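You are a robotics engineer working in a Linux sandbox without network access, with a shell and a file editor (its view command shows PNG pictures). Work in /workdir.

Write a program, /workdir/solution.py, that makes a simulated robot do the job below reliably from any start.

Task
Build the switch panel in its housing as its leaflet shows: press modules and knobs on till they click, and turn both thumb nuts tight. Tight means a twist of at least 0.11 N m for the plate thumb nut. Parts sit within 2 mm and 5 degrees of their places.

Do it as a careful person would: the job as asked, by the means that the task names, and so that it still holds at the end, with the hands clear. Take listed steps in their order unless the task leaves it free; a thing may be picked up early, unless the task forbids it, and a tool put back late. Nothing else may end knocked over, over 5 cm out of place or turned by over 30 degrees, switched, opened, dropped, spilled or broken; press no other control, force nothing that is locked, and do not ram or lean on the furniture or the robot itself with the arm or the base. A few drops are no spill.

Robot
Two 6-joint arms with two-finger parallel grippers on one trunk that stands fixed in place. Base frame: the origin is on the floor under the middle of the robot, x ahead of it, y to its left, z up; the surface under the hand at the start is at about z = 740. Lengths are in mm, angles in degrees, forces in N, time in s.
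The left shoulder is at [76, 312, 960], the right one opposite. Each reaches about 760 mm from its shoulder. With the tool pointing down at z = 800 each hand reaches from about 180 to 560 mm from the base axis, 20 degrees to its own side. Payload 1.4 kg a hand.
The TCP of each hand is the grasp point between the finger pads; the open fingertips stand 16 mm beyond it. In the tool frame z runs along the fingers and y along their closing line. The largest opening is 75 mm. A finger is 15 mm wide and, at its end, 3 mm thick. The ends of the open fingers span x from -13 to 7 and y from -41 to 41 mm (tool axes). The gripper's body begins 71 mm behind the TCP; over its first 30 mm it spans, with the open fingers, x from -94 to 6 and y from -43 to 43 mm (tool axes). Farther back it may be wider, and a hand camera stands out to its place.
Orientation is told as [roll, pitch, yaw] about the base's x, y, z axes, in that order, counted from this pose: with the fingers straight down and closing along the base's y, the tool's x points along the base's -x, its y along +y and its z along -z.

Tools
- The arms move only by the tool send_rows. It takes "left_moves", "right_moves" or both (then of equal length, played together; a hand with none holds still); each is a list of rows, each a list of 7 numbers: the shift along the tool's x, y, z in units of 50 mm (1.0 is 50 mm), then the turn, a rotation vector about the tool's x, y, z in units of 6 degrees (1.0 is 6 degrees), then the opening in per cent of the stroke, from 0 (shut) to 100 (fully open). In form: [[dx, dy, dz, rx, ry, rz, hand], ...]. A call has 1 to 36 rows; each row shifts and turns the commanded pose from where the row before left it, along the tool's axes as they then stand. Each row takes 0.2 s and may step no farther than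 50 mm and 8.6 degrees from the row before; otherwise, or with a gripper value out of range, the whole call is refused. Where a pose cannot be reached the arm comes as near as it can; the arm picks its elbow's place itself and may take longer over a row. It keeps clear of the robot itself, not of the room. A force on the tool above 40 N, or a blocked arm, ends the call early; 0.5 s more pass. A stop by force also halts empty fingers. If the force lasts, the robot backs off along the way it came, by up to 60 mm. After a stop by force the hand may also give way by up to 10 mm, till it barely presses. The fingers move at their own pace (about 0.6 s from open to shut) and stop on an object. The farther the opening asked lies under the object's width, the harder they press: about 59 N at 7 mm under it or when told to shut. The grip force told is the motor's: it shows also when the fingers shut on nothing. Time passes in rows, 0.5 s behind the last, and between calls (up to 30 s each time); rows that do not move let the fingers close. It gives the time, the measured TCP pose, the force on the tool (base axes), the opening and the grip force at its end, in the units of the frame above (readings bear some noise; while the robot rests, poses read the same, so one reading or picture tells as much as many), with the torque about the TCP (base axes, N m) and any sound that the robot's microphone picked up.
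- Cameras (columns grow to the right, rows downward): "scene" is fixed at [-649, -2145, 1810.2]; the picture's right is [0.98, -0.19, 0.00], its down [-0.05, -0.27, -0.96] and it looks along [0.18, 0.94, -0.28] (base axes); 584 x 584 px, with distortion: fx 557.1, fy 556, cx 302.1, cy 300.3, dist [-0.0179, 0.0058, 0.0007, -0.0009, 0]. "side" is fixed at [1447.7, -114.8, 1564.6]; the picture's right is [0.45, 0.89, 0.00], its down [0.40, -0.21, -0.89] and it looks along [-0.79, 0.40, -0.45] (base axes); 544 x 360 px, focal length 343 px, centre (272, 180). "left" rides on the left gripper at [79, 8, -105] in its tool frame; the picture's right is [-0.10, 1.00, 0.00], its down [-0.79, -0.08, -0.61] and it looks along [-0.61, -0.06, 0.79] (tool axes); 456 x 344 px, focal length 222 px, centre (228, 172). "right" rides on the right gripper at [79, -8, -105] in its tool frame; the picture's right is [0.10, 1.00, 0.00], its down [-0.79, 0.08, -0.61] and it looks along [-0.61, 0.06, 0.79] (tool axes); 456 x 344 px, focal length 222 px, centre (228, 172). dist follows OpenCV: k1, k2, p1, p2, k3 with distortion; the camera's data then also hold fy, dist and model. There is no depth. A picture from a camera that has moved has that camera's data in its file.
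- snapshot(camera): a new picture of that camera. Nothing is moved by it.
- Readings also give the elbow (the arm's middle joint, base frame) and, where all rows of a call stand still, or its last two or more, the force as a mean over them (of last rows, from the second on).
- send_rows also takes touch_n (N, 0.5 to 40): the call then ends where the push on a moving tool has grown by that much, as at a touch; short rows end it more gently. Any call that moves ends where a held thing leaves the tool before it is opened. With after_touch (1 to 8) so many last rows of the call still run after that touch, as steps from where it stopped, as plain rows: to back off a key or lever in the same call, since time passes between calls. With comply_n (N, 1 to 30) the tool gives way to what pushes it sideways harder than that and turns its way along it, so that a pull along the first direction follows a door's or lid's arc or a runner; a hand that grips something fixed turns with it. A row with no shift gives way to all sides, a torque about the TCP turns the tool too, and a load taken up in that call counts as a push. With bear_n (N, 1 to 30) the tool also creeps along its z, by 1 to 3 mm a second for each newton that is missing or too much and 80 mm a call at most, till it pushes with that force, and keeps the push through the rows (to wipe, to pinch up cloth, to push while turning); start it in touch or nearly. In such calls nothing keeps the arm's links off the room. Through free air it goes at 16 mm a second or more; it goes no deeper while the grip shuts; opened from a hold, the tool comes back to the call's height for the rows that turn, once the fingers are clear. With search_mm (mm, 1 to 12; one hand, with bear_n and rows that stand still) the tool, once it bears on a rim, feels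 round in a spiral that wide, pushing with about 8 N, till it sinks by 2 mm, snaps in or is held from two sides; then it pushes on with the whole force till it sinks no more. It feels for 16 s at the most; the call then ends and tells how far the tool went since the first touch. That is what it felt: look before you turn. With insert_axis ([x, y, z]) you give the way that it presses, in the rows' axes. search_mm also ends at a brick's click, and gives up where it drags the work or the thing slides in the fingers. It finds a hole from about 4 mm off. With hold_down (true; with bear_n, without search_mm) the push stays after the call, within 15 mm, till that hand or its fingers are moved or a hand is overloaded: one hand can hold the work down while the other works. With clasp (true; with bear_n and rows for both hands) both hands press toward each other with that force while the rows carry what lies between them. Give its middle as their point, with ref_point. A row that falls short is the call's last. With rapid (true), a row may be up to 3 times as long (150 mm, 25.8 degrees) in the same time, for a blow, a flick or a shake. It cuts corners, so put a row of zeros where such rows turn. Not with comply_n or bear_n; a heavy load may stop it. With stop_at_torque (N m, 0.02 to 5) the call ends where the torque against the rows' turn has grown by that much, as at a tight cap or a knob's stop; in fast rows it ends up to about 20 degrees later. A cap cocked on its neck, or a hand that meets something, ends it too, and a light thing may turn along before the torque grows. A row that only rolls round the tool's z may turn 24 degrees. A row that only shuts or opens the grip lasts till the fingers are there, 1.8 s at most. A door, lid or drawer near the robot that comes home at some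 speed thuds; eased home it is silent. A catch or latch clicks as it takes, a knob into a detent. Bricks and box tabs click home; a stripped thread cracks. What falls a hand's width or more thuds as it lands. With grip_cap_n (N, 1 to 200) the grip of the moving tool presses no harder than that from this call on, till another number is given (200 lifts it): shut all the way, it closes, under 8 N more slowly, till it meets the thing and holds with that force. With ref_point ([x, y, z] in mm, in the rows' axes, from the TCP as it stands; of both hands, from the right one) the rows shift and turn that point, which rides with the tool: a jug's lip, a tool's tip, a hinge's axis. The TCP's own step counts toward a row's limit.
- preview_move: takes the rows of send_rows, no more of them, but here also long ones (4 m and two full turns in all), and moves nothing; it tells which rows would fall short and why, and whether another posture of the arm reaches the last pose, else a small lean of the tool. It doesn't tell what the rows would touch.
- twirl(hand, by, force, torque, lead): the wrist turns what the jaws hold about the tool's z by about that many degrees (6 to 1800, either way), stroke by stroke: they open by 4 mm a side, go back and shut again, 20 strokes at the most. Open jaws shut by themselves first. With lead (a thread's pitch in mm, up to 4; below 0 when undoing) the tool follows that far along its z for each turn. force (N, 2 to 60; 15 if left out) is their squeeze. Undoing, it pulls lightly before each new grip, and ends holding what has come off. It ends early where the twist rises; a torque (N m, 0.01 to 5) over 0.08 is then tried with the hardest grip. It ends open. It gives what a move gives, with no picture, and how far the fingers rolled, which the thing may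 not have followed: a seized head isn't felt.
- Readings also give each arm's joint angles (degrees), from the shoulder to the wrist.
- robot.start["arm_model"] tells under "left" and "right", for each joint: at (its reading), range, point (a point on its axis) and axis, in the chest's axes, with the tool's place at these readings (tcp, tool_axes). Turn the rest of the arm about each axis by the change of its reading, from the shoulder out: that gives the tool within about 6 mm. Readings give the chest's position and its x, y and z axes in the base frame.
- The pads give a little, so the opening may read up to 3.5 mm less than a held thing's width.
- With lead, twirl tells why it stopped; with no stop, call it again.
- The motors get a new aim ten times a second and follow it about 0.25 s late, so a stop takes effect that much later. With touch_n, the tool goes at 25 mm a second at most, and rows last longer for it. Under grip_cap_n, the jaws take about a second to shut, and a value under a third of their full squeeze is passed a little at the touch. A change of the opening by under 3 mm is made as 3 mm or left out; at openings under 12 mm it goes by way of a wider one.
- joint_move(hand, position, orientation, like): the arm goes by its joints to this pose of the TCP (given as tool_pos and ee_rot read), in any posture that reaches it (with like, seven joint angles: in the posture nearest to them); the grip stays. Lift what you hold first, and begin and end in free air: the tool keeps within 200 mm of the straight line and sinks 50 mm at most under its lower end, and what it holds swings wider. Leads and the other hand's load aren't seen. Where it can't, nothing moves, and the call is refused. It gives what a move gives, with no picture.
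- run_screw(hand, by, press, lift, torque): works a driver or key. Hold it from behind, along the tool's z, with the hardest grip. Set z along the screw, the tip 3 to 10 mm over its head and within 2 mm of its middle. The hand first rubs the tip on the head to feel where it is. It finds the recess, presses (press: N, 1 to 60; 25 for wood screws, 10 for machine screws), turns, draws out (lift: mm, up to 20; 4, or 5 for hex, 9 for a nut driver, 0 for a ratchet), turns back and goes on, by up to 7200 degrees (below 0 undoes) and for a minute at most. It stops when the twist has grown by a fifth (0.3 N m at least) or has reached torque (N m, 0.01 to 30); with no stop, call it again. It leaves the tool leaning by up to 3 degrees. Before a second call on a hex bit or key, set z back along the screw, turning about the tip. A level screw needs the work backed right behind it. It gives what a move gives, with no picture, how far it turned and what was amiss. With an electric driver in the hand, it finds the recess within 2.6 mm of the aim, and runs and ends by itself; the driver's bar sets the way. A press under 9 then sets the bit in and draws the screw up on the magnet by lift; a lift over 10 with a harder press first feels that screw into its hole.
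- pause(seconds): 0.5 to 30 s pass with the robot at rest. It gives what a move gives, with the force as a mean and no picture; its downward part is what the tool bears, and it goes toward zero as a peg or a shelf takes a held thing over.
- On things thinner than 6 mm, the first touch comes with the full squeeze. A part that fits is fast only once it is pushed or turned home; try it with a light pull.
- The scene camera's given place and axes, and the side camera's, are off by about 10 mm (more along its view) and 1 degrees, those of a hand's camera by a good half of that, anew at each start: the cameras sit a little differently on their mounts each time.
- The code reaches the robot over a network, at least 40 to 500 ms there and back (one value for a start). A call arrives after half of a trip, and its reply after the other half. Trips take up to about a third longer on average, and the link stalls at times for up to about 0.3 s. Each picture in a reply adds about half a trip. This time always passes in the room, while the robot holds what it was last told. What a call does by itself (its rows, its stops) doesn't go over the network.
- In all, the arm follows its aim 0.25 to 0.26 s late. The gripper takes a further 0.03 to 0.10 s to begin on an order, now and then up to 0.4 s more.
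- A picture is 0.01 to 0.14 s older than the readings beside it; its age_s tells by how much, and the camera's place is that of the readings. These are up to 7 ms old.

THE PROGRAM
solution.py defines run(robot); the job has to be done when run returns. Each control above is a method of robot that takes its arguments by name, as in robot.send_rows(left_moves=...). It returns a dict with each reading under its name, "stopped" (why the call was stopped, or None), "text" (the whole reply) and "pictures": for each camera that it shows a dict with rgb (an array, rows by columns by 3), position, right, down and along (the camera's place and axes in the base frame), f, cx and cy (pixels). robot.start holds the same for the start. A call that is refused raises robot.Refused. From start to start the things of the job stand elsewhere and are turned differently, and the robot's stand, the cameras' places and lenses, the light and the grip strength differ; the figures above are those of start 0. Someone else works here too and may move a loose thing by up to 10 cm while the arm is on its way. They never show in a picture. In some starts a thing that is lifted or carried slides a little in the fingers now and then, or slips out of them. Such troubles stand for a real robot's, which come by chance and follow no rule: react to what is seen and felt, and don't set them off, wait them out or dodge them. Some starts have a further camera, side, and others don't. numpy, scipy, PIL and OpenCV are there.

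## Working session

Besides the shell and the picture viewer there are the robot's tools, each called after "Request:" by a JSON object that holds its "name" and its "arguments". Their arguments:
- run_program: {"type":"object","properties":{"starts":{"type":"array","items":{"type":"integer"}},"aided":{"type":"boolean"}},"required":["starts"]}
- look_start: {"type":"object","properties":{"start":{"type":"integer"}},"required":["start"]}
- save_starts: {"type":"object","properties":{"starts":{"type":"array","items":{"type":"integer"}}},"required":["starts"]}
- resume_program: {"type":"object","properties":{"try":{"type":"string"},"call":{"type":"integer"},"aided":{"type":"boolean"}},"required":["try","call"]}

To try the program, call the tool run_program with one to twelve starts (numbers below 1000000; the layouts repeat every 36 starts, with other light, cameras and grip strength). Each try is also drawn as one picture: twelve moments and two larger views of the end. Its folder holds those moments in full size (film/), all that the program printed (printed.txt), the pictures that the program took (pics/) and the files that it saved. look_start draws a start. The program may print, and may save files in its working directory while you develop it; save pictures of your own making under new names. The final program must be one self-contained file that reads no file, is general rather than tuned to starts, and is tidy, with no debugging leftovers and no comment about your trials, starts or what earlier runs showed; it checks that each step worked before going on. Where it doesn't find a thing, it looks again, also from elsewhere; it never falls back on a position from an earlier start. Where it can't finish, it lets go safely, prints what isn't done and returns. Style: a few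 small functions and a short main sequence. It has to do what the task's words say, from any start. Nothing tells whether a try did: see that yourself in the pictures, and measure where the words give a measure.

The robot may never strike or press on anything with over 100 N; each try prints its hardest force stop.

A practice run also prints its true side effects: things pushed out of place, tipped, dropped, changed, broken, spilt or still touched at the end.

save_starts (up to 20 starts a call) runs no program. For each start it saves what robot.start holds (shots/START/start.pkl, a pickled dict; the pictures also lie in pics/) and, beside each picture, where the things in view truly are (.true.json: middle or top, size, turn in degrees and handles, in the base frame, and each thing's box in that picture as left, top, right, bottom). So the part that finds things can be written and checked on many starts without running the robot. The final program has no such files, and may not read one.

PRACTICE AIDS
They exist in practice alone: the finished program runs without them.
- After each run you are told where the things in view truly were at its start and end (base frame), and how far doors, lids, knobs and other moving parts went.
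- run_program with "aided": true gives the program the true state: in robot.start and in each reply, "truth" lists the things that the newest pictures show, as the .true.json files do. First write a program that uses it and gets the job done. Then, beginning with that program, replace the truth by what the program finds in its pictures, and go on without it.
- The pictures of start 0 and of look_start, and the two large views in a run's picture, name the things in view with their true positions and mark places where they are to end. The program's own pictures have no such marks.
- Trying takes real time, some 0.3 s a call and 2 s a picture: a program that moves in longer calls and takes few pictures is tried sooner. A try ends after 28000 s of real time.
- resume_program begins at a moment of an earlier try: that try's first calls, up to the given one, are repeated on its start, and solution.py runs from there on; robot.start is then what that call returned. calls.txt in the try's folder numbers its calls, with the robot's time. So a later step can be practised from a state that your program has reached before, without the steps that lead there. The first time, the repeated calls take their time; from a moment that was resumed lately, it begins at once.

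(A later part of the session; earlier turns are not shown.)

```bash
cd /workdir/src; wc -l *.py; cat h_handle.py
```

```text
   86 a_geom.py
   92 b_edges.py
  122 c_view.py
  216 d_arm.py
   63 e_find.py
  205 f_parts.py
   60 g_setup.py
  301 h_handle.py
  240 i_fit.py
   26 j_main.py
 1411 total
# ---------------------------------------------------------------- looking for parts

SURVEY = {"left": ((330, 230, 960, 0, 5), (430, 260, 960, 0, 28), (420, 120, 930, -25, 15),
                   (400, 330, 940, -25, 15), (330, 110, 940, 20, 10), (480, 150, 930, 15, 30),
                   (280, 170, 930, 0, -20)),
          "right": ((380, -120, 880, 0, 0), (420, -100, 930, 25, 15), (360, -30, 900, -15, 5),
                    (470, -170, 890, 0, 25), (350, -200, 900, 20, 5), (280, -130, 930, 0, -20))}


def lifted(T, z):
    """The tool pose T raised to the height z, where the wrist can no longer lean the hand back."""
    return moved(T, (0, 0, z - T[2, 3]), T[:3, 1] * min(-np.degrees(np.arcsin(T[2, 0])), 0))


def rise(arm, z=860):
    if arm.pose[2, 3] < z - 5:
        arm.move(lifted(arm.pose, z), step=20, rest=2, push=0)


def park(arm):
    goal = hand_at((300, 330 if arm.side == "left" else -330, 950))
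    if norm(gap(goal, arm.pose)) > 30:
        rise(arm, 880)
        arm.grip = 100.0
        arm.move(goal)


def sole(arms, arm):
    """Gets the other arm out of this one's way."""
    for other in arms:
        if other is not arm:
            park(other)
    return arm


def sightings(arm, panel, parts, expected=None):
    """Takes a picture; for each part, its best score and place.

    Of several good sightings, the one nearest to the expected pose, or else to the seat, counts.
    With no expected pose, a sighting counts for less where the part was missed before.
    """
    view, found, dropped = arm.look(), [], parts[0].dropped
    known = [] if expected is None else [parts[0].confirm(view, expected)]
    if not dropped:
        view.hide_boxes(arm.housing, panel.solids())
    for other in panel.parts if dropped else ():
        if other.fitted and other.colour == parts[0].colour:
            view.hide_boxes(arm.housing, other.seated())
        elif not other.fitted and other.score > 0 and other.colour != parts[0].colour:
            view.hide_boxes(arm.housing @ other.place, other.solids)
    for part in parts:
        wish = arm.housing @ pose(part.seat) if expected is None else expected
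        options = [(-1, np.eye(4))]
        for score, T in part.spot(view, arm.housing, expected) + known:
            doubts = sum(norm(gap(arm.housing @ miss, T)[:2]) < 30 for miss in part.misses if expected is None)
            options.append(((score - part.sure) / 2 ** min(doubts, 2), T))
        score, T = max(options, key=lambda o: min(o[0], part.ample) - norm(gap(o[1], wish)[:3]) / 1000 + (o[0] > 0))
        found.append((score, inv(arm.housing) @ part.resting(twin(T, wish))))
    return found


def survey(arm, panel, parts, stops=5):
    """Looks from one place, then from further ones until all the parts have been seen well."""
    rise(arm)
    arm.grip = 100.0
    for x, y, z, yaw, lean in SURVEY[arm.side][:stops]:
        if parts:
            arm.move(hand_at((x, y, z), yaw, lean))
            for part, (score, place) in zip(parts, sightings(arm, panel, parts)):
                if score > part.score:
                    part.score, part.place = score, place
                    note("survey", part.name, score, place[:3, 3], yaw_of(place), tilt_of(place))
        parts = [part for part in parts if part.score < part.ample]


def search(arms, panel, part):
    """Looks for a part that is not where it was, first on the side where it was, at last on any face."""
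    side = "left" if part.place is not None and part.place[1, 3] > -30 else "right"
    part.score = 0
    for _ in range(1 if part.dropped else 2):
        for arm in sorted(arms, key=lambda a: a.side != side):
            if part.score < part.ample:
                survey(sole(arms, arm), panel, [part], None)
        part.dropped |= part.score < part.ample
    if part.score <= 0:
        raise Failed(f"the {part.name} was not found")


def take_stock(arms, panel, part):
    """Forgets where the loose parts were and looks for the others; this one may now lie on any face."""
    others = [other for other in panel.parts if not other.fitted and other is not part]
    for other in others:
        other.score = 0
    for arm in arms:
        survey(sole(arms, arm), panel, others)
    part.score, part.dropped = 0, True


# ---------------------------------------------------------------- picking

ROOM = [(0, 0, 310, 1000, 0, 905), (0, 0, 3000, 3000, 0, BENCH + 1)]    # the robot's crossbeam, the bench
Grasp = namedtuple("Grasp", "arm pose size room")


def bearing(arm, T):
    x, y = T[:2, 3] - arm.points[0, :2]
    return np.degrees(np.arctan2(y, x))


def facing(arm, part, place):
    """The part's pose in the base frame; one that is round from above is turned to face the shoulder."""
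    T = arm.housing @ place
    return moved(T, turn=(0, 0, bearing(arm, T) - yaw_of(T))) if part.is_round and abs(T[2, 2]) > 0.7 else T


def seat_of(arm, part):
    return facing(arm, part, pose(part.seat))


def is_clear(arm, panel, part, tool, X):
    """Whether the tool's points X can come down to this pose with nothing but the part in their way."""
    things = [(np.eye(4), ROOM), (arm.housing, panel.solids())]
    things += [(arm.housing @ other.place, other.solids) for other in panel.parts
               if other.score > 0 and not other.fitted and norm(gap(other.place, part.place)[:2]) > 20]
    above = tool[:3, 3] + [0, 0, 5000]
    return all(in_sight(apply(inv(T), above), apply(inv(T) @ tool, X), boxes).all() for T, boxes in things)


def fitting_grasp(arms, panel, part):
    """The steepest grasp that is clear and reaches both the part and its seat without stretching the arm."""
    part.place = twin(part.place, np.eye(4))
    if tilt_of(part.place) > 20:
        return None
    for elbow, leans in ((44, (32, 35, 38, 41, 44)), (32, (38, 41, 44, 47)), (24, (44, 47, 50, 53, 56))):
        for lean in leans:
            for arm in sorted(arms, key=lambda a: norm(seat_of(a, part)[:3, 3] - a.points[0])):
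                seat, grasp = seat_of(arm, part), part.grasp(lean)
                places = [facing(arm, part, part.place), seat @ pose((0, 0, part.rim + 20))]
                places += [seat @ upright((0, 0, 0), s * part.swing) for s in (1, -1)]
                if (all(arm.reaches(T @ grasp, elbow) for T in places)
                        and is_clear(arm, panel, part, places[0] @ grasp, hand_points(part.size + part.room))):
                    return Grasp(arm, grasp, part.size, part.room)
    return None


def pinches(arm, panel, part):
    """All clear grasps that close level across the part's middle, each with how much it is to be avoided.

    The hand leans far only where it points away from the shoulder.
    """
    T, sight = facing(arm, part, part.place), line(arm.mount[:3, 3], (10, 0, 0), n=10)[:, :3]
    for axis, size in part.across.items():
        for y in (T[:3, axis], -T[:3, axis]) if abs(T[2, axis]) < 0.15 else ():
            yaw = np.degrees(np.arctan2(-y[0], y[1]))
            roll = abs(yaw - bearing(arm, T))
            leans = range(-30, 60, 5) if roll < 50 else range(-15, 30, 5) if roll < 97 else []
            for lean, short in grid(leans, [10, 13.5]):
                tool = hand_at(apply(T, (0, 0, part.middle)), yaw, lean) @ pose((0, 0, -short))
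                if (arm.reaches(tool, 25) and arm.reaches(moved(tool, (0, 0, 50)), 25)
                        and is_clear(arm, panel, part, tool, np.vstack([hand_points(size + 20), sight]))):
                    yield Grasp(arm, inv(T) @ tool, size, 20), 3 * short + roll / 20 + 15 * (axis == 2), lean


def free_spot(arm, panel, part):
    """A place with room on the bench, facing outward; for a tipped part, where the hand leans farthest."""
    others = np.array([(arm.housing @ p.place)[:2, 3] for p in panel.parts if p is not part and p.place is not None])
    outward, radius = 1 if arm.side == "left" else -1, 305 if tilt_of(part.place) > 20 else 380
    spots = [upright((*arm.points[0, :2], BENCH), a * outward) @ pose((radius, 0, 0)) for a in range(-20, 16, 5)]

    def room(T):
        track = apply(T, grid(np.arange(-150, 91, 20), [0], [0]))
        return min(norm(track[:, None, :2] - others, axis=2).min(), 110)
    return max(spots, key=room)


def righting_grasp(arms, panel, part, steep):
    """A grasp, and a pose to set the part down in, that leave it as upright and square as one move can."""
    options = []
    for arm in arms:
        spot = free_spot(arm, panel, part)
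        for grasp, cost, lean in pinches(arm, panel, part):
            cost += abs(lean - 10) * (3 if steep else 0.1) + norm(gap(spot, arm.housing @ part.place)[:3]) / 100
            for new in range(-30, 60, 5):
                T = hand_at((0, 0, 0), 0, new) @ inv(grasp.pose)
                T, rest = moved(T, (0, 0, -part.lowest(T))), part.resting(T)
                fall, askew = norm(gap(rest, T)[3:]), abs((yaw_of(rest) + 90) % 180 - 90) * (tilt_of(rest) < 20)
                if fall < 17:
                    options.append((cost + tilt_of(rest) + fall + askew / 2 + abs(new - 10) / 10, grasp, spot @ T))
    for _, grasp, T in sorted(options, key=lambda option: option[0]):
        tool = T @ grasp.pose
        if grasp.arm.reaches(tool, 25) and is_clear(grasp.arm, panel, part, tool, hand_points(grasp.size + 10)):
            return grasp, T
    return None


def is_there(arm, panel, part, slack):
    """Looks at the part again and updates its place. Whether it lies about as it did."""
    T = facing(arm, part, part.place)
    part.score, part.place = sightings(arm, panel, [part], T)[0]
    change = gap(facing(arm, part, part.place), T)
    note("spot", slack, part.score, change, tilt_of(part.place))
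    return part.score > 0 and norm(change[:3]) < slack and norm(change[3:]) < 15


def approach(grasp, panel, part):
    """Brings the open fingers round the part, looking on the way. Whether that worked."""
    arm, hover = grasp.arm, (2, grasp.room / 6, 3, 2, 2, 2)

    def goal(height=0):
        return moved(facing(arm, part, part.place) @ grasp.pose, (0, 0, height))
    arm.anchor()
    arm.grip = 100.0
    for height in (65, 30):
        back = moved(goal(height), goal()[:3, 0] * [0.5, 0.5, 0] * height)
        if not (arm.move(back if is_clear(arm, panel, part, back, hand_points(75)) else goal(height))
                and is_there(arm, panel, part, 8 + height // 2)):
            return False
    arm.grip = min(100.0, (grasp.size + grasp.room) / 0.75)
    if not arm.move(goal(30), goal(20), step=10):
        return False
    arm.settle(goal(), hover, height=16)
    if part is panel.plate:
        if not is_there(arm, panel, part, 9):
            return False
        arm.settle(goal(), hover, height=16)
    arm.land(goal(), (0, 0, 0), -1)
    note("down", NUDGES[-1], gap(arm.pose, goal()), "tilt", 180 - tilt_of(goal()))
    if gap(arm.pose, goal())[2] > 7:
        return False
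    arm.settle(goal(), (1.5, 1, 2, 1.5, 2, 1.5))
    if not is_there(arm, panel, part, 8):
        return False
    arm.settle(goal(), (1, 0.7, 1.2, 1.5, 2, 1))
    note("settle", NUDGES[-1])
    return True


def take(grasp, panel, part, slack):
    """Grips the part, checks its width between the fingers and lifts it. Whether that worked."""
    arm = grasp.arm
    if approach(grasp, panel, part):
        held = inv(arm.pose) @ facing(arm, part, part.place)
        arm.jaws(0, grip_cap_n=200)
        note("shut", arm.side, arm.width)
        if abs(arm.width - grasp.size) < slack:
            arm.held, arm.weight = held, part.weight
            rise(arm, 875)
            return True
        arm.jaws(grasp.size + grasp.room)
    rise(arm)
    return False


def let_go(arm, part):
    if arm.held is not None:
        part.place = inv(arm.housing) @ part.resting(arm.pose @ arm.held)
    arm.held, arm.weight, arm.bumps = None, 0, 0
    arm.jaws(arm.width + 8)
    T = moved(arm.pose, arm.pose[:3, 2] * [-7, -7, 0] + [0, 0, 25])
    arm.move(T, lifted(T, T[2, 3] + 35), step=10, push=0)


def set_down(arm, part, T):
    """Sets the held part down in the pose T."""
    goal = T @ inv(arm.held)
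    rise(arm, 875)
    arm.move(lifted(goal, 875), moved(goal, (0, 0, 20)), step=20)
    arm.settle(goal, height=12)
    arm.land(goal, (0, 0, 0), 2)
    let_go(arm, part)


def pick(arms, panel, part):
    """Takes the part from wherever it lies now, righting it first if need be. Returns the grasp."""
    part.misses = []
    for _ in range(14):
        if len(part.misses) == 3:
            take_stock(arms, panel, part)
        if part.score <= 0:
            search(arms, panel, part)
        steep = len(part.misses) > 2 and bool(part.across)
        part.misses.append(part.place)
        if not steep and (grasp := fitting_grasp(arms, panel, part)):
            sole(arms, grasp.arm)
            if part is panel.plate:
                rehearse(grasp, panel, part)
            if take(grasp, panel, part, 2.5):
                return grasp
        elif plan := righting_grasp(arms, panel, part, steep):
            grasp, T = plan
            note("righting", grasp.arm.side, grasp.size, tilt_of(part.place), yaw_of(part.place), "lean", 180 - tilt_of(grasp.arm.housing @ part.place @ grasp.pose), "->", T[:3, 3], tilt_of(T), yaw_of(T))
            sole(arms, grasp.arm)
            if take(grasp, panel, part, 5.5):
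                set_down(grasp.arm, part, T)
                part.stand, part.misses = 0, []
        else:
            note("NOGRASP", part.place[:3, 3], tilt_of(part.place))
            part.score = 0
    raise Failed(f"the {part.name} could not be picked up")
```

```bash
cd /workdir/dev; grep -n "thumb nut" ../runs/041_start2048/notes.txt | cut -c1-200 | head -120
```

```text
6:  27   5 survey thumb nut 0.23 [-133.5 -51.9 -33.4] -0.07 0.00
7:  27   5 survey thumb nut 0.23 [-133.5 -51.9 -33.4] -0.07 0.00
74: 273  34 survey thumb nut 0.18 [-133.7 -49.8 -35. ] 0.37 0.24
75: 273  34 survey thumb nut 0.18 [-133.7 -49.8 -35. ] 0.37 0.24
80: 287  37 survey thumb nut 0.24 [-132.5 -53.7 -33.8] -0.07 0.00
81: 287  37 survey thumb nut 0.24 [-132.5 -53.7 -33.8] -0.07 0.00
190: 764  85 ===== thumb nut
198: 787  88 ===== thumb nut
199: 797  89 survey thumb nut 0.22 [-136.8 -90.8 -35.2] -83.94 0.35
200: 806  90 survey thumb nut 0.22 [-133.9 -86.7 -37.4] 48.06 0.35
201: 816  91 survey thumb nut 0.25 [-134.4 -88.5 -39. ] 84.04 0.35
202: 832  94 survey thumb nut 0.26 [-141.3 -89.8 -33.8] 72.05 0.35
273:1491 108 ===== thumb nut
275:1553 124 survey thumb nut 0.10 [316.5 -282.5 -31.7] 80.16 90.32
276:1587 131 survey thumb nut 0.15 [305.3 -369.8 -37.8] 48.28 90.07
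278:1624 137 survey thumb nut 0.11 [307. -262.3 -26.4] 82.03 89.68
285:1707 154 survey thumb nut 0.05 [306.8 -262.5 -25.9] 82.40 89.69
286:1744 161 survey thumb nut 0.05 [320.6 -359.2 -38. ] 54.60 89.96
287:1757 163 survey thumb nut 0.07 [-135. -63.4 -27.3] 60.91 89.99
297:1842 171 survey thumb nut 0.13 [321.7 -264.9 -33.6] 83.16 89.69
299:1898 184 survey thumb nut 0.06 [317.2 -283.7 -32.1] 79.53 90.32
300:1927 191 survey thumb nut 0.07 [309.9 -372.4 -38.5] 49.34 90.06
307:1966 201 survey thumb nut 0.07 [319.3 -265.3 -31.5] 79.32 89.68
308:1995 208 survey thumb nut 0.08 [324.6 -361.2 -38.3] 49.33 89.94
310:2023 214 survey thumb nut 0.05 [316.2 -283.4 -31.6] 79.80 90.32
312:2080 227 survey thumb nut 0.03 [318.6 -283.6 -32.5] 79.37 90.32
313:2108 234 survey thumb nut 0.04 [322.6 -360.6 -38.2] 49.13 89.94
314:2117 236 survey thumb nut 0.05 [326.1 -345.4 -38.1] 62.08 90.01
316:2137 240 survey thumb nut 0.03 [316.4 -281.7 -32.4] 83.87 90.31
317:2166 247 survey thumb nut 0.03 [308.3 -371.3 -38.4] 51.81 90.05
319:2195 253 survey thumb nut 0.03 [318.9 -283.3 -32.5] 83.03 90.31
320:2224 260 survey thumb nut 0.03 [322.9 -362.5 -38.2] 51.71 89.95
322:2254 266 survey thumb nut 0.02 [318.3 -282.6 -32.7] 83.16 90.31
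323:2285 273 survey thumb nut 0.03 [322. -358.9 -38. ] 47.95 89.93
325:2314 279 survey thumb nut 0.03 [316.6 -282.8 -32. ] 79.95 90.32
326:2337 284 survey thumb nut 0.04 [-13.4 88.9 -43.6] -23.34 0.25
```

```bash
cd /workdir/src; cat f_parts.py i_fit.py j_main.py
```

```text
# ---------------------------------------------------------------- the parts
# The housing's origin is the middle of its top face; each part's is the middle of its underside.

HOUSING_TOP = BENCH + 43
SLOTS = {"blue": (34, -31), "white": (34, 0), "black": (34, 31),
         "green": (-34, -31), "yellow": (-34, 0), "red": (-34, 31)}
DIMMERS = ("yellow", "blue", "black")
STUDS = ((0, 60), (0, -60))
ROUND_ABOUT = np.array([(0, 0), (1, 0), (-1, 0), (0, -1), (0, 1), (2, 0), (-2, 0), (0, 0)])


class Part:
    """A loose part; called with the eye's place, it gives its edge model.

    seat: where it belongs in the housing; rim: how far over that it first meets its counterpart;
    spots: where round that it is tried; drop: how far it sinks at least once it has entered; size: its width between the
    fingers; room: how much wider they open; tips: where on it they end (x, z); swing: how far the
    hand turns it either way; solids: boxes that stand for it; middle: the height of its middle;
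    across: its widths there, by axis; rests: the turns that lay it on each of its faces; stand: the
    height of what it is laid out on; area: its size in a picture (mm2); hunt: how to search for it;
    sure: the score that a sighting needs; weight: in N; place and score: where it was last seen,
    from the housing, and by how much that sighting was better than sure; misses: the places where
    it could not be taken.
    """

    drop, weight, swing, stand, is_round = 6, 0, 0, 0, False
    across, rests = {}, [(0, 0, 0)]
    place, score, misses, fitted, dropped = None, 0, (), False, False

    def __call__(self, eye):
        edges = self.edges(eye)
        return edges if self.is_round else edges[in_sight(eye, edges[:, :3], self.solids)]

    @property
    def ample(self):
        """The score at which a search may end."""
        return 0.3 if self.dropped else 0.12

    def guesses(self, view, mask, level):
        return [pose([*p[:2], level]) for p in blobs(view, mask, level + self.middle, *self.area)]

    def lowest(self, T):
        return min(apply(T, corners(box))[:, 2].min() for box in self.solids)

    def seated(self):
        return np.add(self.solids, [*self.seat[:2], 0, 0, self.seat[2], self.seat[2]])

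    def lying(self, turn):
        """Its pose when it lies so turned on the level 0, with its middle over the origin."""
        T = pose(R=rot(turn)) @ pose((0, 0, -self.middle))
        return moved(T, (0, 0, -self.lowest(T)))

    def resting(self, T):
        """T turned the least way onto one of the part's faces."""
        ups = [T[:3, :3] @ (rot(turn)[2] * [s, s, 1]) for turn in self.rests for s in (1, -1)]
        return moved(T, turn=np.degrees(np.cross(max(ups, key=lambda up: up[2]), (0, 0, 1))))

    def pin(self, view, mask, guess, turn, hunt):
        """Score and pose of the part round the guess, if it lies so turned."""
        rest = self.lying(turn)

        def model(eye):
            edges = self(apply(inv(rest), eye))
            return np.c_[apply(rest, edges[:, :3]), edges[:, 3:6] @ rest[:3, :3].T, edges[:, 6]]
        score, T = pin_down(view, guess, model, *hunt, lambda T: fill(view, mask, T @ rest, self.core))
        return score, T @ rest

    def spot(self, view, housing, expected=None):
        """Scores and poses of all that looks like the part; with an expected pose, only near that.

        A dropped part may lie on any of its faces, on the bench or on the housing.
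        """
        mask, found = colour_mask(view, self.colour), []
        for level in {BENCH + self.stand, BENCH, HOUSING_TOP + 2} if self.dropped else [BENCH + self.stand]:
            high, hunt = level > HOUSING_TOP, self.hunt
            if self.dropped:
                hunt = hunt[0], span(180, 12), (30, 30, 4, 0.5 + 6 * high, 0.5 + 6 * high, 15)
            for guess in self.guesses(view, mask, level):
                near = expected is None or norm(gap(guess, expected)[:2]) < 130
                if near and not (high and np.abs(gap(guess, housing)[:2]).max() > 85):
                    for turn in self.rests if self.dropped else self.rests[:1]:
                        score, T = self.pin(view, mask, guess, turn, hunt)
                        found.append((score - 0.1 * high, T))
        return found

    def confirm(self, view, expected):
        """Score and pose of the part close by the expected pose, where its colour counts for little."""
        mask = colour_mask(view, self.colour)
        return pin_down(view, expected, self, (3, 3, 3), (0,), (3, 3, 2, 0.3, 0.3, 1.5),
                        lambda T: np.clip(fill(view, mask, T, self.core) / 0.7, self.sure + 0.2, 1))

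    def grasp(self, lean):
        """The tool's pose on the part for fitting it."""
        tips = finger_corners(0, 1)[0] * [1, 0, 1]
        return hand_at(np.r_[self.tips[0], 0, self.tips[1]] - apply(hand_at((0, 0, 0), 0, lean), tips), 0, lean)


class Module(Part):
    size, room, rim, tips, sure, middle, area = 20.1, 25, 24.8, (-1, 27.4), 0.5, 20, (250, 4500)
    rests = [(0, 0, 0), (0, 82.2, 0), (85, 0, 0)]
    spots = (0.5, 0) + ROUND_ABOUT * (-1, 0.7)
    core = grid(span(18, 6), span(9, 6), np.arange(4, 25, 5))
    hunt = (22, 14, 5), span(90, 10), (30, 30, 3, 0.5, 0.5, 15)
    BOXES = [(0, 0, 41.2, 22.7, 0, 24.8), (0, 0, 48, 27, 24.8, 25.8), (0, 0, 31.5, 21.2, 25.8, 36)]
    EDGES = np.vstack([box_edges(box) for box in BOXES])

    def __init__(self, colour):
        self.name, self.colour, self.seat = f"{colour} module", colour, (*SLOTS[colour], -24.8)
        if colour in DIMMERS:
            self.solids = self.BOXES + [(0, 0, 8, 8, 36, 49)]
        else:
            self.solids, self.rests = self.BOXES + [(0, 0, 24, 14, 36, 40.5)], self.rests + [(0, 180, 0)]
        self.across = {0: 44, 1: 23, 2: self.solids[-1][5] - 2}

    def edges(self, eye):
        return self.EDGES


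class Plate(Part):
    name, colour, seat = "cover plate", "brass", (0, 0, 2.3)
    size, room, rim, tips, sure, middle, area = 69, 6, 13.5, (-2, 5.5), 0.65, 3, (2500, 40000)
    stand, weight = 12, 1.4
    spots = ROUND_ABOUT * (-1.3, 1.4)
    core = grid([-60, -10, 60], span(60, 30), [3])
    hunt = (50, 40, 4), span(40, 5), (60, 60, 5, 1, 1, 10)
    EDGES = np.vstack([rectangle(0, 0, 150, 150, z, 0, 10) for z in (0, 3)] + [box_edges((0, 0, 12.6, 69.8, 3, 14.9))]
                      + [rectangle(x, y, 33.5, 22.4, 3, 0, 4) for x, y in SLOTS.values()]
                      + [circle(x, y, 2.8, 3, 0, 8) for x, y in STUDS])
    solids = ([(x, 0, a, 150, 0, 3) for x, a in ((-62.9, 24.2), (0, 34.5), (62.9, 24.2))] + [(0, 0, 12.6, 69.8, 3, 14.9)]
              + [(0, y, 150, b, 0, 3) for y, b in ((-58.6, 32.8), (-15.5, 8.6), (15.5, 8.6), (58.6, 32.8))])

    def edges(self, eye):
        return self.EDGES


class Round(Part):
    is_round, room, stand, middle = True, 14, 8, 9
    rests = [(0, 0, 0), (0, 90, 0), (0, 180, 0)]
    hunt = (14, 10, 9), (0,), (20, 20, 4, 0.3, 0.3, 0.1)


class Knob(Round):
    size, rim, tips, sure, drop, area, across = 23.2, 11, (-2, 7.5), 0.72, 5, (250, 1100), {1: 23}
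    core = grid(span(7, 7), span(7, 7), [2, 8, 14])
    solids = [(0, 0, 24, 24, 0, 17)]
    spots = (0.7, 0) + ROUND_ABOUT * (1.8, 1.4)

    def __init__(self, colour):
        self.name, self.colour, self.seat = f"{colour} knob", colour, (*SLOTS[colour], 14.3)

    def edges(self, eye):
        return drum_edges(eye, 12.35, 0, 17.7, 4.5)


class Nut(Round):
    name, colour, swing, middle = "thumb nut", "steel", 40, 7
    size, rim, tips, sure, drop, area, across = 17.4, 10.5, (-2, 6.5), 0.68, 3.6, (100, 700), {1: 17}
    core = circle(0, 0, 6.2, 14, n=12)[:, :3]
    solids = [(0, 0, 19, 19, 4.1, 14), (0, 0, 12, 12, 0, 4.1)]
    spots = (-1, 0) + ROUND_ABOUT * (-1.6, 1.3)

    def __init__(self, stud):
        self.seat = (*stud, 5.2)

    def edges(self, eye):
        body = 9.4, 4.1, 14.2
        return np.vstack([drum_edges(eye, *body), circle(0, 0, 2.65, 14.2 * (eye[2] > 7), np.sign(eye[2] - 7), 10),
                          past_drum(eye, drum_edges(eye, 6.4, 0.2, 3.8, n=20), *body)])

    def guesses(self, view, mask, level):
        found = [pose([*p[:2], level]) for p in dark_spots(view, level + 14, 2.6)]
        found = [T for T in found if fill(view, mask, T, self.core) > 0.8]
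        return found + super().guesses(view, mask, level) if self.dropped else found


class Panel:
    """The housing with what has been fitted so far; called with the eye's place, its edge model."""

    OUTLINE = np.vstack([line((-56, s * 73.2, 0), (56, s * 73.2, 0), 0, 14, 0) for s in (1, -1)]
                        + [line((s * 73.1, -68, 2.2), (s * 73.1, 68, 2.2), 0, 16, 0) for s in (1, -1)]
                        + [line((s * 62, t * 73.1, 2.2), (s * 71, t * 73.1, 2.2), 0, 4, 0) for s, t in grid([1, -1], [1, -1])])
    COVERED = np.vstack([rectangle(0, 0, 150.9, 150.7, z, 0, 14) for z in (2.3, 5.2)]
                        + [rectangle(0, 0, 12.7, 69.8, z, 0, 4) for z in (5.2, 17.1)])

    def __init__(self):
        self.modules, self.plate = [Module(colour) for colour in SLOTS], Plate()
        self.nuts, self.knobs = [Nut(stud) for stud in STUDS], [Knob(colour) for colour in DIMMERS]
        self.parts = self.modules + [self.plate] + self.nuts + self.knobs

    def __call__(self, eye):
        edges, foot = ([self.COVERED], (34.1, 21.7, 5.2)) if self.plate.fitted else ([self.OUTLINE], (49, 27.2, 1.5))
        for module in self.modules:
            x, y, _ = module.seat
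            if module.fitted:
                edges += [rectangle(x, y, *foot, 0, 4), rectangle(x, y, 32.1, 20.5, 12.5, 0, 4)]
            else:
                edges.append(rectangle(x, y, 42.7, 23.7, 0, 1))
        edges = np.vstack(edges)
        return edges[in_sight(eye, edges[:, :3], self.solids())]

    def solids(self):
        boxes = [(0, 0, 146, 146, -43, 0)] + [(x, y, 5, 5, 0, 15) for x, y in STUDS]
        return boxes + [box for part in self.parts if part.fitted for box in part.seated()]


# ---------------------------------------------------------------- fitting

CLICKS = {"snap", "click"}


def find_panel(arm, view, panel):
    """Updates where the housing is, as this arm's readings have it here."""
    prior = upright(arm.housing[:3, 3], yaw_of(arm.housing))
    share, T = pin_down(view, prior, panel, (3, 3, 3), (0,), (3, 3, 3, 0.5, 0.5, 0.5))
    if share > 0.5:
        arm.housing = T
    note(None, share, gap(T, prior))


def rehearse(grasp, panel, part):
    """Measures the housing with the empty hand held as it will hold the part over it."""
    arm = grasp.arm
    arm.grip = 100.0
    goal = seat_of(arm, part) @ pose((0, 0, part.rim + 20)) @ grasp.pose
    arm.move(moved(goal, (-25, 0, 25)), goal)
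    for _ in range(2):
        arm.settle(goal, (2, 2, 3, 2, 2, 2))
        find_panel(arm, arm.look(), panel)
        note("rehearse", *SEEN, gap(arm.pose, goal))
    rise(arm, 875)


def holds(arm, part):
    return abs(arm.width - part.size) < 2.5


def measure(arm, panel, part, carried=True):
    """Updates where the held part is, searching wider if it has slid, and the panel unless that is covered."""
    if arm.width < part.size / 2:
        raise Slipped
    view, guess = arm.look(), arm.pose @ arm.held
    score, T = pin_down(view, guess, part, (3, 3, 3), (0,), (1, 1, 1, 0.3, 0.3, 0.3))
    for turn in (-8, 0, 8) if carried and score < 0.6 else ():
        slid = pin_down(view, moved(guess, turn=turn * arm.pose[:3, 1]), part, (6, 3, 6), (0,), (4, 2, 4, 2, 4, 0.5))
        if slid[0] > max(score, 0.75):
            note("SLID", score, slid[0], gap(slid[1], guess))
            score, T = slid
    if score > 0.6:
        arm.held = inv(arm.pose) @ T
    view.hide_boxes(arm.pose @ arm.held, part.solids)
    if part is not panel.plate:
        find_panel(arm, view, panel)
    note("measure", score, gap(T, guess), *(SEEN if part is not panel.plate else ()), "off", off_seat(arm, part))


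def off_seat(arm, part):
    """How far the held part is off its seat, along the seat's axes."""
    seat = seat_of(arm, part)
    return (gap(arm.pose @ arm.held, seat).reshape(2, 3) @ seat[:3, :3]).ravel()


def over_seat(arm, part, x, y, z):
    """The tool pose that has the held part this far off its seat."""
    return seat_of(arm, part) @ pose((x, y, z)) @ inv(arm.held)


def height_on_axis(arm, part, T):
    """How far off the seat's axis, and how high over the seat, the line of sight to a round part passes.

    A picture tells that far better than it tells the part's distance.
    """
    eye, p = apply(inv(seat_of(arm, part)), [(arm.pose @ arm.mount)[:3, 3], T[:3, 3]])
    ray = p - eye
    p = p - ray * (p[:2] @ ray[:2]) / (ray[:2] @ ray[:2])
    note("  axis", norm(p[:2]), p[2])
    return norm(p[:2]), p[2]


def bear(arm, part, x, y):
    """Lands the part on the rim and bears on it lightly. Returns the aim that does so."""
    at = arm.held[:3, 3]
    aim = arm.land(over_seat(arm, part, x, y, part.rim), at, 2) + arm.load(arm.angles, (0, 0, -3), at)
    note("  landed", off_seat(arm, part) - [0, 0, part.rim, 0, 0, 0])
    arm.send([aim], 2)
    return aim


def peck(arm, panel, part, x, y):
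    """Whether a round part slides onto its pin at this spot."""
    bear(arm, part, x, y)
    note("  peck", off_seat(arm, part) - [0, 0, part.rim, 0, 0, 0])
    housing = arm.housing
    measure(arm, panel, part, False)
    aside, height = height_on_axis(arm, part, arm.pose @ arm.held)
    near = norm(off_seat(arm, part)[:2]) < 5
    arm.housing = housing
    return near and aside < 2 and height < part.rim - part.drop


def stir(arm, panel, part, x, y):
    """Whether a flat part drops in at this spot as it is stirred on the rim, harder each turn."""
    aim, q = bear(arm, part, x, y), arm.angles
    for turn in range(7):
        off = off_seat(arm, part)
        note("  stir", turn, off - [0, 0, part.rim, 0, 0, 0])
        if off[2] < part.rim - part.drop:
            return True
        if norm(off[:2]) > 5 or turn == 6:
            return False
        a = (turn + np.arange(1, 9) / 8) * 2 * np.pi
        radius = 0.8 + 0.55 * a / (2 * np.pi)
        arm.send([aim + arm.load(q, f, arm.held[:3, 3]) for f in np.c_[radius * np.cos(a), radius * np.sin(a), 0 * a]], 0)


def enter(arm, panel, part):
    """Starts the held part into or onto its counterpart, trying round the place seen."""
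    arm.move(over_seat(arm, part, -25, 0, part.rim + 40), over_seat(arm, part, 0, 0, part.rim + 16), step=25)
    measure(arm, panel, part)
    for x, y in part.spots:
        at = arm.held[:3, 3]
        arm.move(over_seat(arm, part, x, y, part.rim + 8), push=0)
        arm.settle(over_seat(arm, part, x, y, part.rim), (1, 1, 2.5, 1, 1.5, 1), at, 6)
        measure(arm, panel, part)
        arm.settle(over_seat(arm, part, x, y, part.rim), (0.5, 0.4, 2.5, 1, 1.5, 0.7), at, 4.5)
        note("settled", x, y, *NUDGES[-2:], off_seat(arm, part))
        if norm(off_seat(arm, part)[:2]) < 8 and (peck if part.is_round else stir)(arm, panel, part, x, y):
            return True
    return False


def relax(arm):
    """Takes the load off the arm without moving the tool."""
    for _ in range(2):
        arm.send([arm.aim_for(arm.angles, np.zeros(6))], 2)


def press(arm, part, pushes):
    """Slides the part home and presses, push after push, until it clicks. Returns how high it stayed."""
    arm.heard, arm.weight = set(), 0
    x, y = off_seat(arm, part)[:2] + [0.6, 0]
    goal = over_seat(arm, part, x, y, 0)
    arm.move(goal, step=4, push=3)
    q = arm.solve(goal, arm.angles)[0]
    for push in pushes:
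        note("  press", push, off_seat(arm, part), arm.force, arm.heard)
        if arm.heard & CLICKS:
            break
        arm.send([arm.aim_for(q, arm.heading) + arm.load(q, (0, 0, -push), arm.held[:3, 3])], 3)
    height = off_seat(arm, part)[2]
    arm.send([arm.aim_for(q, np.zeros(6))], 3)
    relax(arm)
    note("pressed", height, off_seat(arm, part), arm.heard)
    return height


def click_home(grasp, panel, part):
    press(grasp.arm, part, (8, 13, 18, 23, 28, 32))
    return bool(grasp.arm.heard & CLICKS)


def lay_down(grasp, panel, part):
    return press(grasp.arm, part, (5, 9)) < 3


def is_down(arm, panel, nut):
    """Whether the picture shows the nut at the foot of its stud."""
    view, seat = arm.look(), seat_of(arm, nut)
    score, T = pin_down(view, seat, nut, (3, 3, 6), (0,), (2, 2, 5, 0.3, 0.3, 0.3))
    view.hide_boxes(T, nut.solids)
    find_panel(arm, view, panel)
    note("is_down", score, *SEEN)
    aside, height = height_on_axis(arm, nut, T)
    return score > 0.5 and aside < 2.5 and height < 1.8


def stroke(arm, nut, hold, grip):
    """Takes a new hold of the nut and turns it on; yields the twist read after every 20 degrees."""
    arm.jaws(nut.size + 15)
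    arm.anchor()
    arm.move(*map(hold, range(-30, nut.swing + 1, 10)), push=0)
    arm.settle(hold(nut.swing), (2, 2, 2.5, 3, 3, 4), tries=5)
    arm.jaws(0, grip_cap_n=grip)
    if arm.width < nut.size / 2:
        raise Slipped
    for angle in range(nut.swing - 20, -nut.swing - 1, -20):
        if holds(arm, nut) and arm.move(hold(angle + 10), hold(angle), push=1, turn=5.1, rest=2):
            yield arm.moment[2] + np.cross(arm.pose[:3, 3] - seat_of(arm, nut)[:3, 3], arm.force)[2] / 1000
    note("  stroke", grip, arm.width, gap(arm.pose, hold(angle)), arm.band[1:4], arm.centre[1:4])
    arm.move(arm.pose, push=0, rest=1)


def screw_down(grasp, panel, nut):
    """Runs the nut down stroke by stroke, until the twist has risen well over that of idle turning."""
    arm, seat = grasp.arm, seat_of(grasp.arm, nut)

    def hold(angle):
        return seat @ upright((0, 0, -1.5), angle) @ grasp.pose
    tool, arm.held, twists, grip, stalls = inv(arm.held), None, [], 30, 0
    arm.move(*[seat @ upright((0, 0, 5), -a) @ tool for a in range(0, nut.swing + 1, 10)], push=2, turn=5.1)
    relax(arm)
    for _ in range(50):
        for twist in stroke(arm, nut, hold, grip):
            twists.append(twist)
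            rises = np.sort(twists) - min(np.median(twists), 0.17)
            if len(rises) > 8 and rises[-2] > 0.18:
                note("  tight", np.array(twists[-8:]) * 10)
                relax(arm)
                arm.jaws(nut.size + 15)
                arm.move(moved(hold(0), (0, 0, 10)), push=0)
                if is_down(arm, panel, nut):
                    return True
                twists, stalls = [min(twist, np.median(twists)) for twist in twists], stalls + 1
                break
        note("     ", np.array(twists[-4:]) * 10)
        if stalls > 2:
            break
        if twists and max(twists[-4:]) > np.median(twists) + 0.1:
            grip = min(grip + 7, 51)
    let_go(arm, nut)
    raise Failed("a thumb nut does not run down its stud")


def fit(arms, panel, part):
    """Fits one part; after a mishap it starts over."""
    secure = {Plate: lay_down, Nut: screw_down}.get(type(part), click_home)
    for _ in range(5):
        note("=====", part.name)
        try:
            grasp = pick(arms, panel, part)
            if enter(grasp.arm, panel, part):
                part.fitted = secure(grasp, panel, part)
                let_go(grasp.arm, part)
            else:
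                set_down(grasp.arm, part, facing(grasp.arm, part, part.place))
            if part.fitted:
                return
        except Slipped:
            note("SLIPPED")
            part.score, part.dropped = 0, True
            for arm in arms:
                arm.held, arm.weight = None, 0
                rise(arm)
    raise Failed(f"the {part.name} is not in its place")


# ---------------------------------------------------------------- the job

def withdraw(arms, panel):
    """Puts back a part that is still held and takes both hands clear."""
    part = next((part for part in panel.parts if not part.fitted), None)
    for arm in arms:
        with suppress(Failed, Slipped, arm.robot.Refused):
            if arm.held is not None:
                set_down(arm, part, facing(arm, part, part.place))
        with suppress(Failed, Slipped, arm.robot.Refused):
            arm.jaws(arm.width + 8)
            park(arm)


def run(robot):
    arms, panel = [Arm(robot, "left"), Arm(robot, "right")], Panel()
    try:
        for arm in reversed(arms):
            calibrate(sole(arms, arm), panel)
            survey(arm, panel, panel.parts)
        for part in panel.parts:
            fit(arms, panel, part)
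            note(checkpoint(arms, panel))
    except (Failed, robot.Refused) as problem:
        print(f"Stopped: {problem}. Not fitted:", ", ".join(part.name for part in panel.parts if not part.fitted))
    withdraw(arms, panel)
```

```bash
cd /workdir/dev; sed -n 186,330p ../runs/041_start2048/notes.txt | cut -c1-170 | grep -v "^ *[0-9]* *[0-9]*  *\[" | head -150; ls ../runs/041_start2048/ | head -40
```

```text
 749  85  stir 2 [-1.2 -0.6 -10.6 -1.1 0.4 -0.1]
 751  85  press 5 [-1.2 0.5 1.6 -0. -0.2 0.1] [10.9 10.3 2.3] set()
 752  85  press 9 [-1.8 0.3 0.9 -0. -0.2 0.4] [1.8 2.5 1.4] set()
 759  85 pressed -0.22 [-1.2 0.4 1.9 -0.1 -0.3 0.4] set()
 764  85 ===== thumb nut
 774  86 spot 40 0.13 [1.7 2.1 2.8 0. 0.2 0.3] 0.17
 776  87 spot 23 0.19 [0.1 0.2 -0.3 0. 0. 0. ] 0.17
 782  87 down 1 [1.1 -1. 3.4 0.4 0.3 -0. ] tilt 32.00
 783  88 spot 8 0.19 [-0.8 -0.7 -0.8 -0. -0. -0.1] 0.17
 785  88 settle 1
 787  88 shut left 17.20
 787  88 SLIPPED
 787  88 ===== thumb nut
 797  89 survey thumb nut 0.22 [-136.8 -90.8 -35.2] -83.94 0.35
 806  90 survey thumb nut 0.22 [-133.9 -86.7 -37.4] 48.06 0.35
 816  91 survey thumb nut 0.25 [-134.4 -88.5 -39. ] 84.04 0.35
 832  94 survey thumb nut 0.26 [-141.3 -89.8 -33.8] 72.05 0.35
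 875 102 spot 40 0.14 [4.8 -2. 2.7 -0.1 -0.2 0.2] 0.17
 880 103 spot 23 0.16 [0.3 0.1 0.2 -0. 0. 0. ] 0.17
 894 103 down 1 [0.7 -1. 4.1 -0.1 -0.2 -0. ] tilt 32.00
 897 104 spot 8 0.14 [0.5 -0.3 -1.1 0. -0. 0. ] 0.17
 910 104 settle 1
 911 104 shut left 17.60
 917 105 measure 0.90 [-0.3 0.3 0.1 -0.1 -0. -0. ] 0.70 [0.1 -0.3 -0.7 0.2 -0.1 -0. ] off [-1.9 5.8 22.6 0.2 0.3 0.5]
 924 106 measure 0.79 [0.3 -0. -0.2 -0. 0. -0. ] 0.73 [0.2 -0.4 1.5 0.2 -0.1 -0.1] off [0.9 0.3 13.5 -0.3 -0.1 -0.3]
 928 106 settled -1.00 0.00 3 2 [-0. 0.1 13.8 -0.4 -0.1 -0.1]
 929 106  landed [-0.7 0.1 -0.4 -0.4 0.2 -0.1]
 931 106  peck [-2.1 0.6 -7.7 -0.2 0.6 -0. ]
 931 107 measure 0.90 [-0. -0.1 0. -0. -0.1 0. ] 0.79 [-0.9 -0.1 -2.2 -0.1 0. -0.2] off [-1. 0.8 5.3 0. 0.4 0. ]
 931 107  axis 0.74 4.71
 958 107  stroke 30 16.80 [-0.5 -0.3 -2.5 0.4 -0. 0.4] [1.4 0.7 0.5] [-0.3 -0.4 -0.1]
 978 107  stroke 30 16.80 [-0.2 -0.7 -0.7 0.3 -0. -0. ] [1.4 0.7 0.6] [-0.3 -0.4 -0. ]
 999 107  stroke 30 16.80 [-0.4 -0.7 -1.2 0.4 -0. 0.3] [1.4 0.7 0.6] [-0.3 -0.4 0. ]
1021 107  stroke 30 17.60 [-0.4 -0.5 0.6 0. 0.2 0.2] [1.6 0.7 0.6] [-0.1 -0.4 0. ]
1040 107  stroke 30 18.00 [-1.3 1.1 -3.4 0.6 0.3 0.4] [1.6 0.7 0.6] [-0.1 -0.4 0. ]
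1059 107  stroke 30 17.60 [-0.7 0.2 -3.3 0.5 0.3 0.2] [1.6 0.7 0.6] [-0.1 -0.4 0. ]
1078 107  stroke 30 16.80 [-0.6 0.1 -2.9 0.3 0.2 0.1] [1.6 0.7 0.6] [-0.1 -0.4 0. ]
1097 107  stroke 30 16.80 [-0.8 -0.3 -1.7 0.4 0.1 0.2] [1.6 0.7 0.6] [-0.1 -0.4 0. ]
1117 107  stroke 30 17.20 [-0.8 -0.3 -3.6 0.4 0.1 0.1] [1.6 0.7 0.6] [-0.1 -0.4 0. ]
1136 107  stroke 30 18.00 [-1. 0.8 -2.5 0.6 0.3 0.5] [1.6 0.7 0.6] [-0.1 -0.4 0. ]
1155 107  stroke 30 17.60 [-1.2 1.1 -2.1 0.6 0.3 0.2] [1.6 0.7 0.6] [-0.1 -0.4 0. ]
1174 107  stroke 30 16.80 [-1. 0.3 -2.7 0.4 0.1 0.3] [1.6 0.7 0.6] [-0.1 -0.4 0. ]
1194 107  stroke 30 16.80 [-0.6 0.2 -2.3 0.2 0.2 0.2] [1.6 0.7 0.6] [-0.1 -0.4 0. ]
1213 107  stroke 30 17.60 [-0.8 0.4 -3.1 0.6 0.5 0.3] [1.6 0.7 0.6] [-0.1 -0.4 0. ]
1232 107  stroke 30 18.00 [-1. 0.4 -3.1 0.5 0.2 0.4] [1.6 0.7 0.6] [-0.1 -0.4 0. ]
1251 107  stroke 30 17.60 [-0.8 0.8 -2.3 0.6 0.4 0.2] [1.6 0.7 0.6] [-0.1 -0.4 0. ]
1271 107  stroke 30 16.80 [-0.7 -0.3 -1.8 0.3 0.1 0.4] [1.6 0.7 0.6] [-0.1 -0.4 0. ]
1290 107  stroke 30 16.80 [-0.4 -0.3 -3.6 0.5 0.2 0. ] [1.6 0.7 0.6] [-0.1 -0.4 0. ]
1310 107  stroke 30 17.20 [-1.1 0.4 -3.1 0.3 0.2 0.4] [1.6 0.7 0.6] [-0.1 -0.4 0. ]
1329 107  stroke 30 18.00 [-1. 0.6 -3.4 0.4 0.3 0.3] [1.6 0.7 0.6] [-0.1 -0.4 0. ]
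1348 107  stroke 30 17.60 [-1. 0.9 -2.8 0.5 0.5 0.2] [1.6 0.7 0.6] [-0.1 -0.4 0. ]
1367 107  stroke 30 16.80 [-1. 0.7 -2.3 0.4 0.1 0.3] [1.6 0.7 0.6] [-0.1 -0.4 0. ]
1387 107  stroke 30 16.80 [-1.2 0.6 -2.5 0.5 0.2 0.6] [1.6 0.7 0.6] [-0.1 -0.4 0. ]
1406 107  stroke 30 17.20 [-0.7 0.1 -2.8 0.2 0.2 0.3] [1.6 0.7 0.6] [-0.1 -0.4 0. ]
1425 107  stroke 30 18.00 [-1. 1.4 -3.5 0.4 0.5 0.3] [1.6 0.7 0.6] [-0.1 -0.4 0. ]
1445 107  stroke 30 17.60 [-0.7 0.1 -2.5 0.6 0.1 0.3] [1.6 0.7 0.6] [-0.1 -0.4 0. ]
1464 107  stroke 30 16.80 [0.3 -2. -2. 0.1 0.3 0.7] [1.6 0.7 0.6] [-0.1 -0.4 0. ]
1479 107  tight [1.8 2.1 2.8 4.4 3.1 2.7 1.9 3.4]
1486 108 is_down 0.88 0.70 [1.2 -0.3 -0.1 -0.1 -0.2 -0.4]
1486 108  axis 0.56 -0.73
1491 108 ===== thumb nut
1499 109 spot 40 -0.33 [-1.3 1.5 0.9 -0.3 -0. 0.2] 0.35
1553 124 survey thumb nut 0.10 [316.5 -282.5 -31.7] 80.16 90.32
1587 131 survey thumb nut 0.15 [305.3 -369.8 -37.8] 48.28 90.07
1614 135 NOGRASP [305.3 -369.8 -37.8] 90.07
1624 137 survey thumb nut 0.11 [307. -262.3 -26.4] 82.03 89.68
1685 148 NOGRASP [307. -262.3 -26.4] 89.68
1688 149 survey black knob 0.13 [-139.6 -131.4 -40.7] 0.68 0.25
1694 151 survey yellow knob 0.16 [-137.1 -247.2 -36.9] 0.68 0.25
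1694 151 survey blue knob 0.28 [-136.8 -197.4 -38.8] 0.68 0.25
1700 152 survey yellow knob 0.22 [-134.8 -247.7 -36.6] 0.07 0.35
1700 152 survey black knob 0.19 [-135.3 -127.8 -38.9] 0.07 0.35
1707 154 survey thumb nut 0.05 [306.8 -262.5 -25.9] 82.40 89.69
1744 161 survey thumb nut 0.05 [320.6 -359.2 -38. ] 54.60 89.96
1757 163 survey thumb nut 0.07 [-135. -63.4 -27.3] 60.91 89.99
1770 165 righting right 17 89.99 60.91 lean 10.00 -> [372.5 -327.3 749.6] 90.33 -5.00
1778 166 spot 40 0.08 [0.7 2.9 3.3 -0.4 -0. -0.5] 89.65
1782 167 spot 23 0.06 [-1. 1. 0.5 -0. -0. 0.8] 89.65
1794 167 down 1 [-0.2 -0. 3.3 -0.1 0.8 0.1] tilt 9.67
1797 168 spot 8 0.07 [-0.2 0.7 -1.2 0. -0. 0.2] 89.65
1797 168 settle 0
1808 168 shut right 16.80
1827 168 righting right 17 89.84 -4.58 lean 50.00 -> [358.3 -326. 741. ] 10.00 -5.00
1831 169 spot 40 -0.05 [0.1 -0.9 1.6 -0. -0. -0.6] 89.84
1842 171 survey thumb nut 0.13 [321.7 -264.9 -33.6] 83.16 89.69
1889 182 NOGRASP [321.7 -264.9 -33.6] 89.69
1898 184 survey thumb nut 0.06 [317.2 -283.7 -32.1] 79.53 90.32
1927 191 survey thumb nut 0.07 [309.9 -372.4 -38.5] 49.34 90.06
1946 195 NOGRASP [309.9 -372.4 -38.5] 90.06
1950 196 survey black knob 0.21 [-139.8 -130.4 -40.4] 0.68 0.25
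1955 198 survey yellow knob 0.16 [-139. -242.2 -34.2] 0.68 0.25
1955 198 survey blue knob 0.26 [-137.4 -197. -38.8] 0.68 0.25
1961 199 survey yellow knob 0.26 [-135.9 -246.7 -35.1] 0.07 0.35
1961 199 survey blue knob 0.28 [-135. -194.7 -37.3] 0.07 0.35
1966 201 survey thumb nut 0.07 [319.3 -265.3 -31.5] 79.32 89.68
1995 208 survey thumb nut 0.08 [324.6 -361.2 -38.3] 49.33 89.94
2014 212 NOGRASP [324.6 -361.2 -38.3] 89.94
2023 214 survey thumb nut 0.05 [316.2 -283.4 -31.6] 79.80 90.32
2070 225 NOGRASP [316.2 -283.4 -31.6] 90.32
2080 227 survey thumb nut 0.03 [318.6 -283.6 -32.5] 79.37 90.32
2108 234 survey thumb nut 0.04 [322.6 -360.6 -38.2] 49.13 89.94
2117 236 survey thumb nut 0.05 [326.1 -345.4 -38.1] 62.08 90.01
2127 238 NOGRASP [326.1 -345.4 -38.1] 90.01
2137 240 survey thumb nut 0.03 [316.4 -281.7 -32.4] 83.87 90.31
2166 247 survey thumb nut 0.03 [308.3 -371.3 -38.4] 51.81 90.05
2185 251 NOGRASP [308.3 -371.3 -38.4] 90.05
2195 253 survey thumb nut 0.03 [318.9 -283.3 -32.5] 83.03 90.31
2224 260 survey thumb nut 0.03 [322.9 -362.5 -38.2] 51.71 89.95
2244 264 NOGRASP [322.9 -362.5 -38.2] 89.95
2254 266 survey thumb nut 0.02 [318.3 -282.6 -32.7] 83.16 90.31
2285 273 survey thumb nut 0.03 [322. -358.9 -38. ] 47.95 89.93
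2304 277 NOGRASP [322. -358.9 -38. ] 89.93
2314 279 survey thumb nut 0.03 [316.6 -282.8 -32. ] 79.95 90.32
2337 284 survey thumb nut 0.04 [-13.4 88.9 -43.6] -23.34 0.25
2363 290 NOGRASP [-13.4 88.9 -43.6] 0.25
calls.txt
film
film.png
log.pkl
notes.txt
pics
printed.txt
sends.pkl
solution.py
state.pkl
state1.pkl
state2.pkl
state3.pkl
state4.pkl
state5.pkl
state6.pkl
state7.pkl
state8.pkl
```

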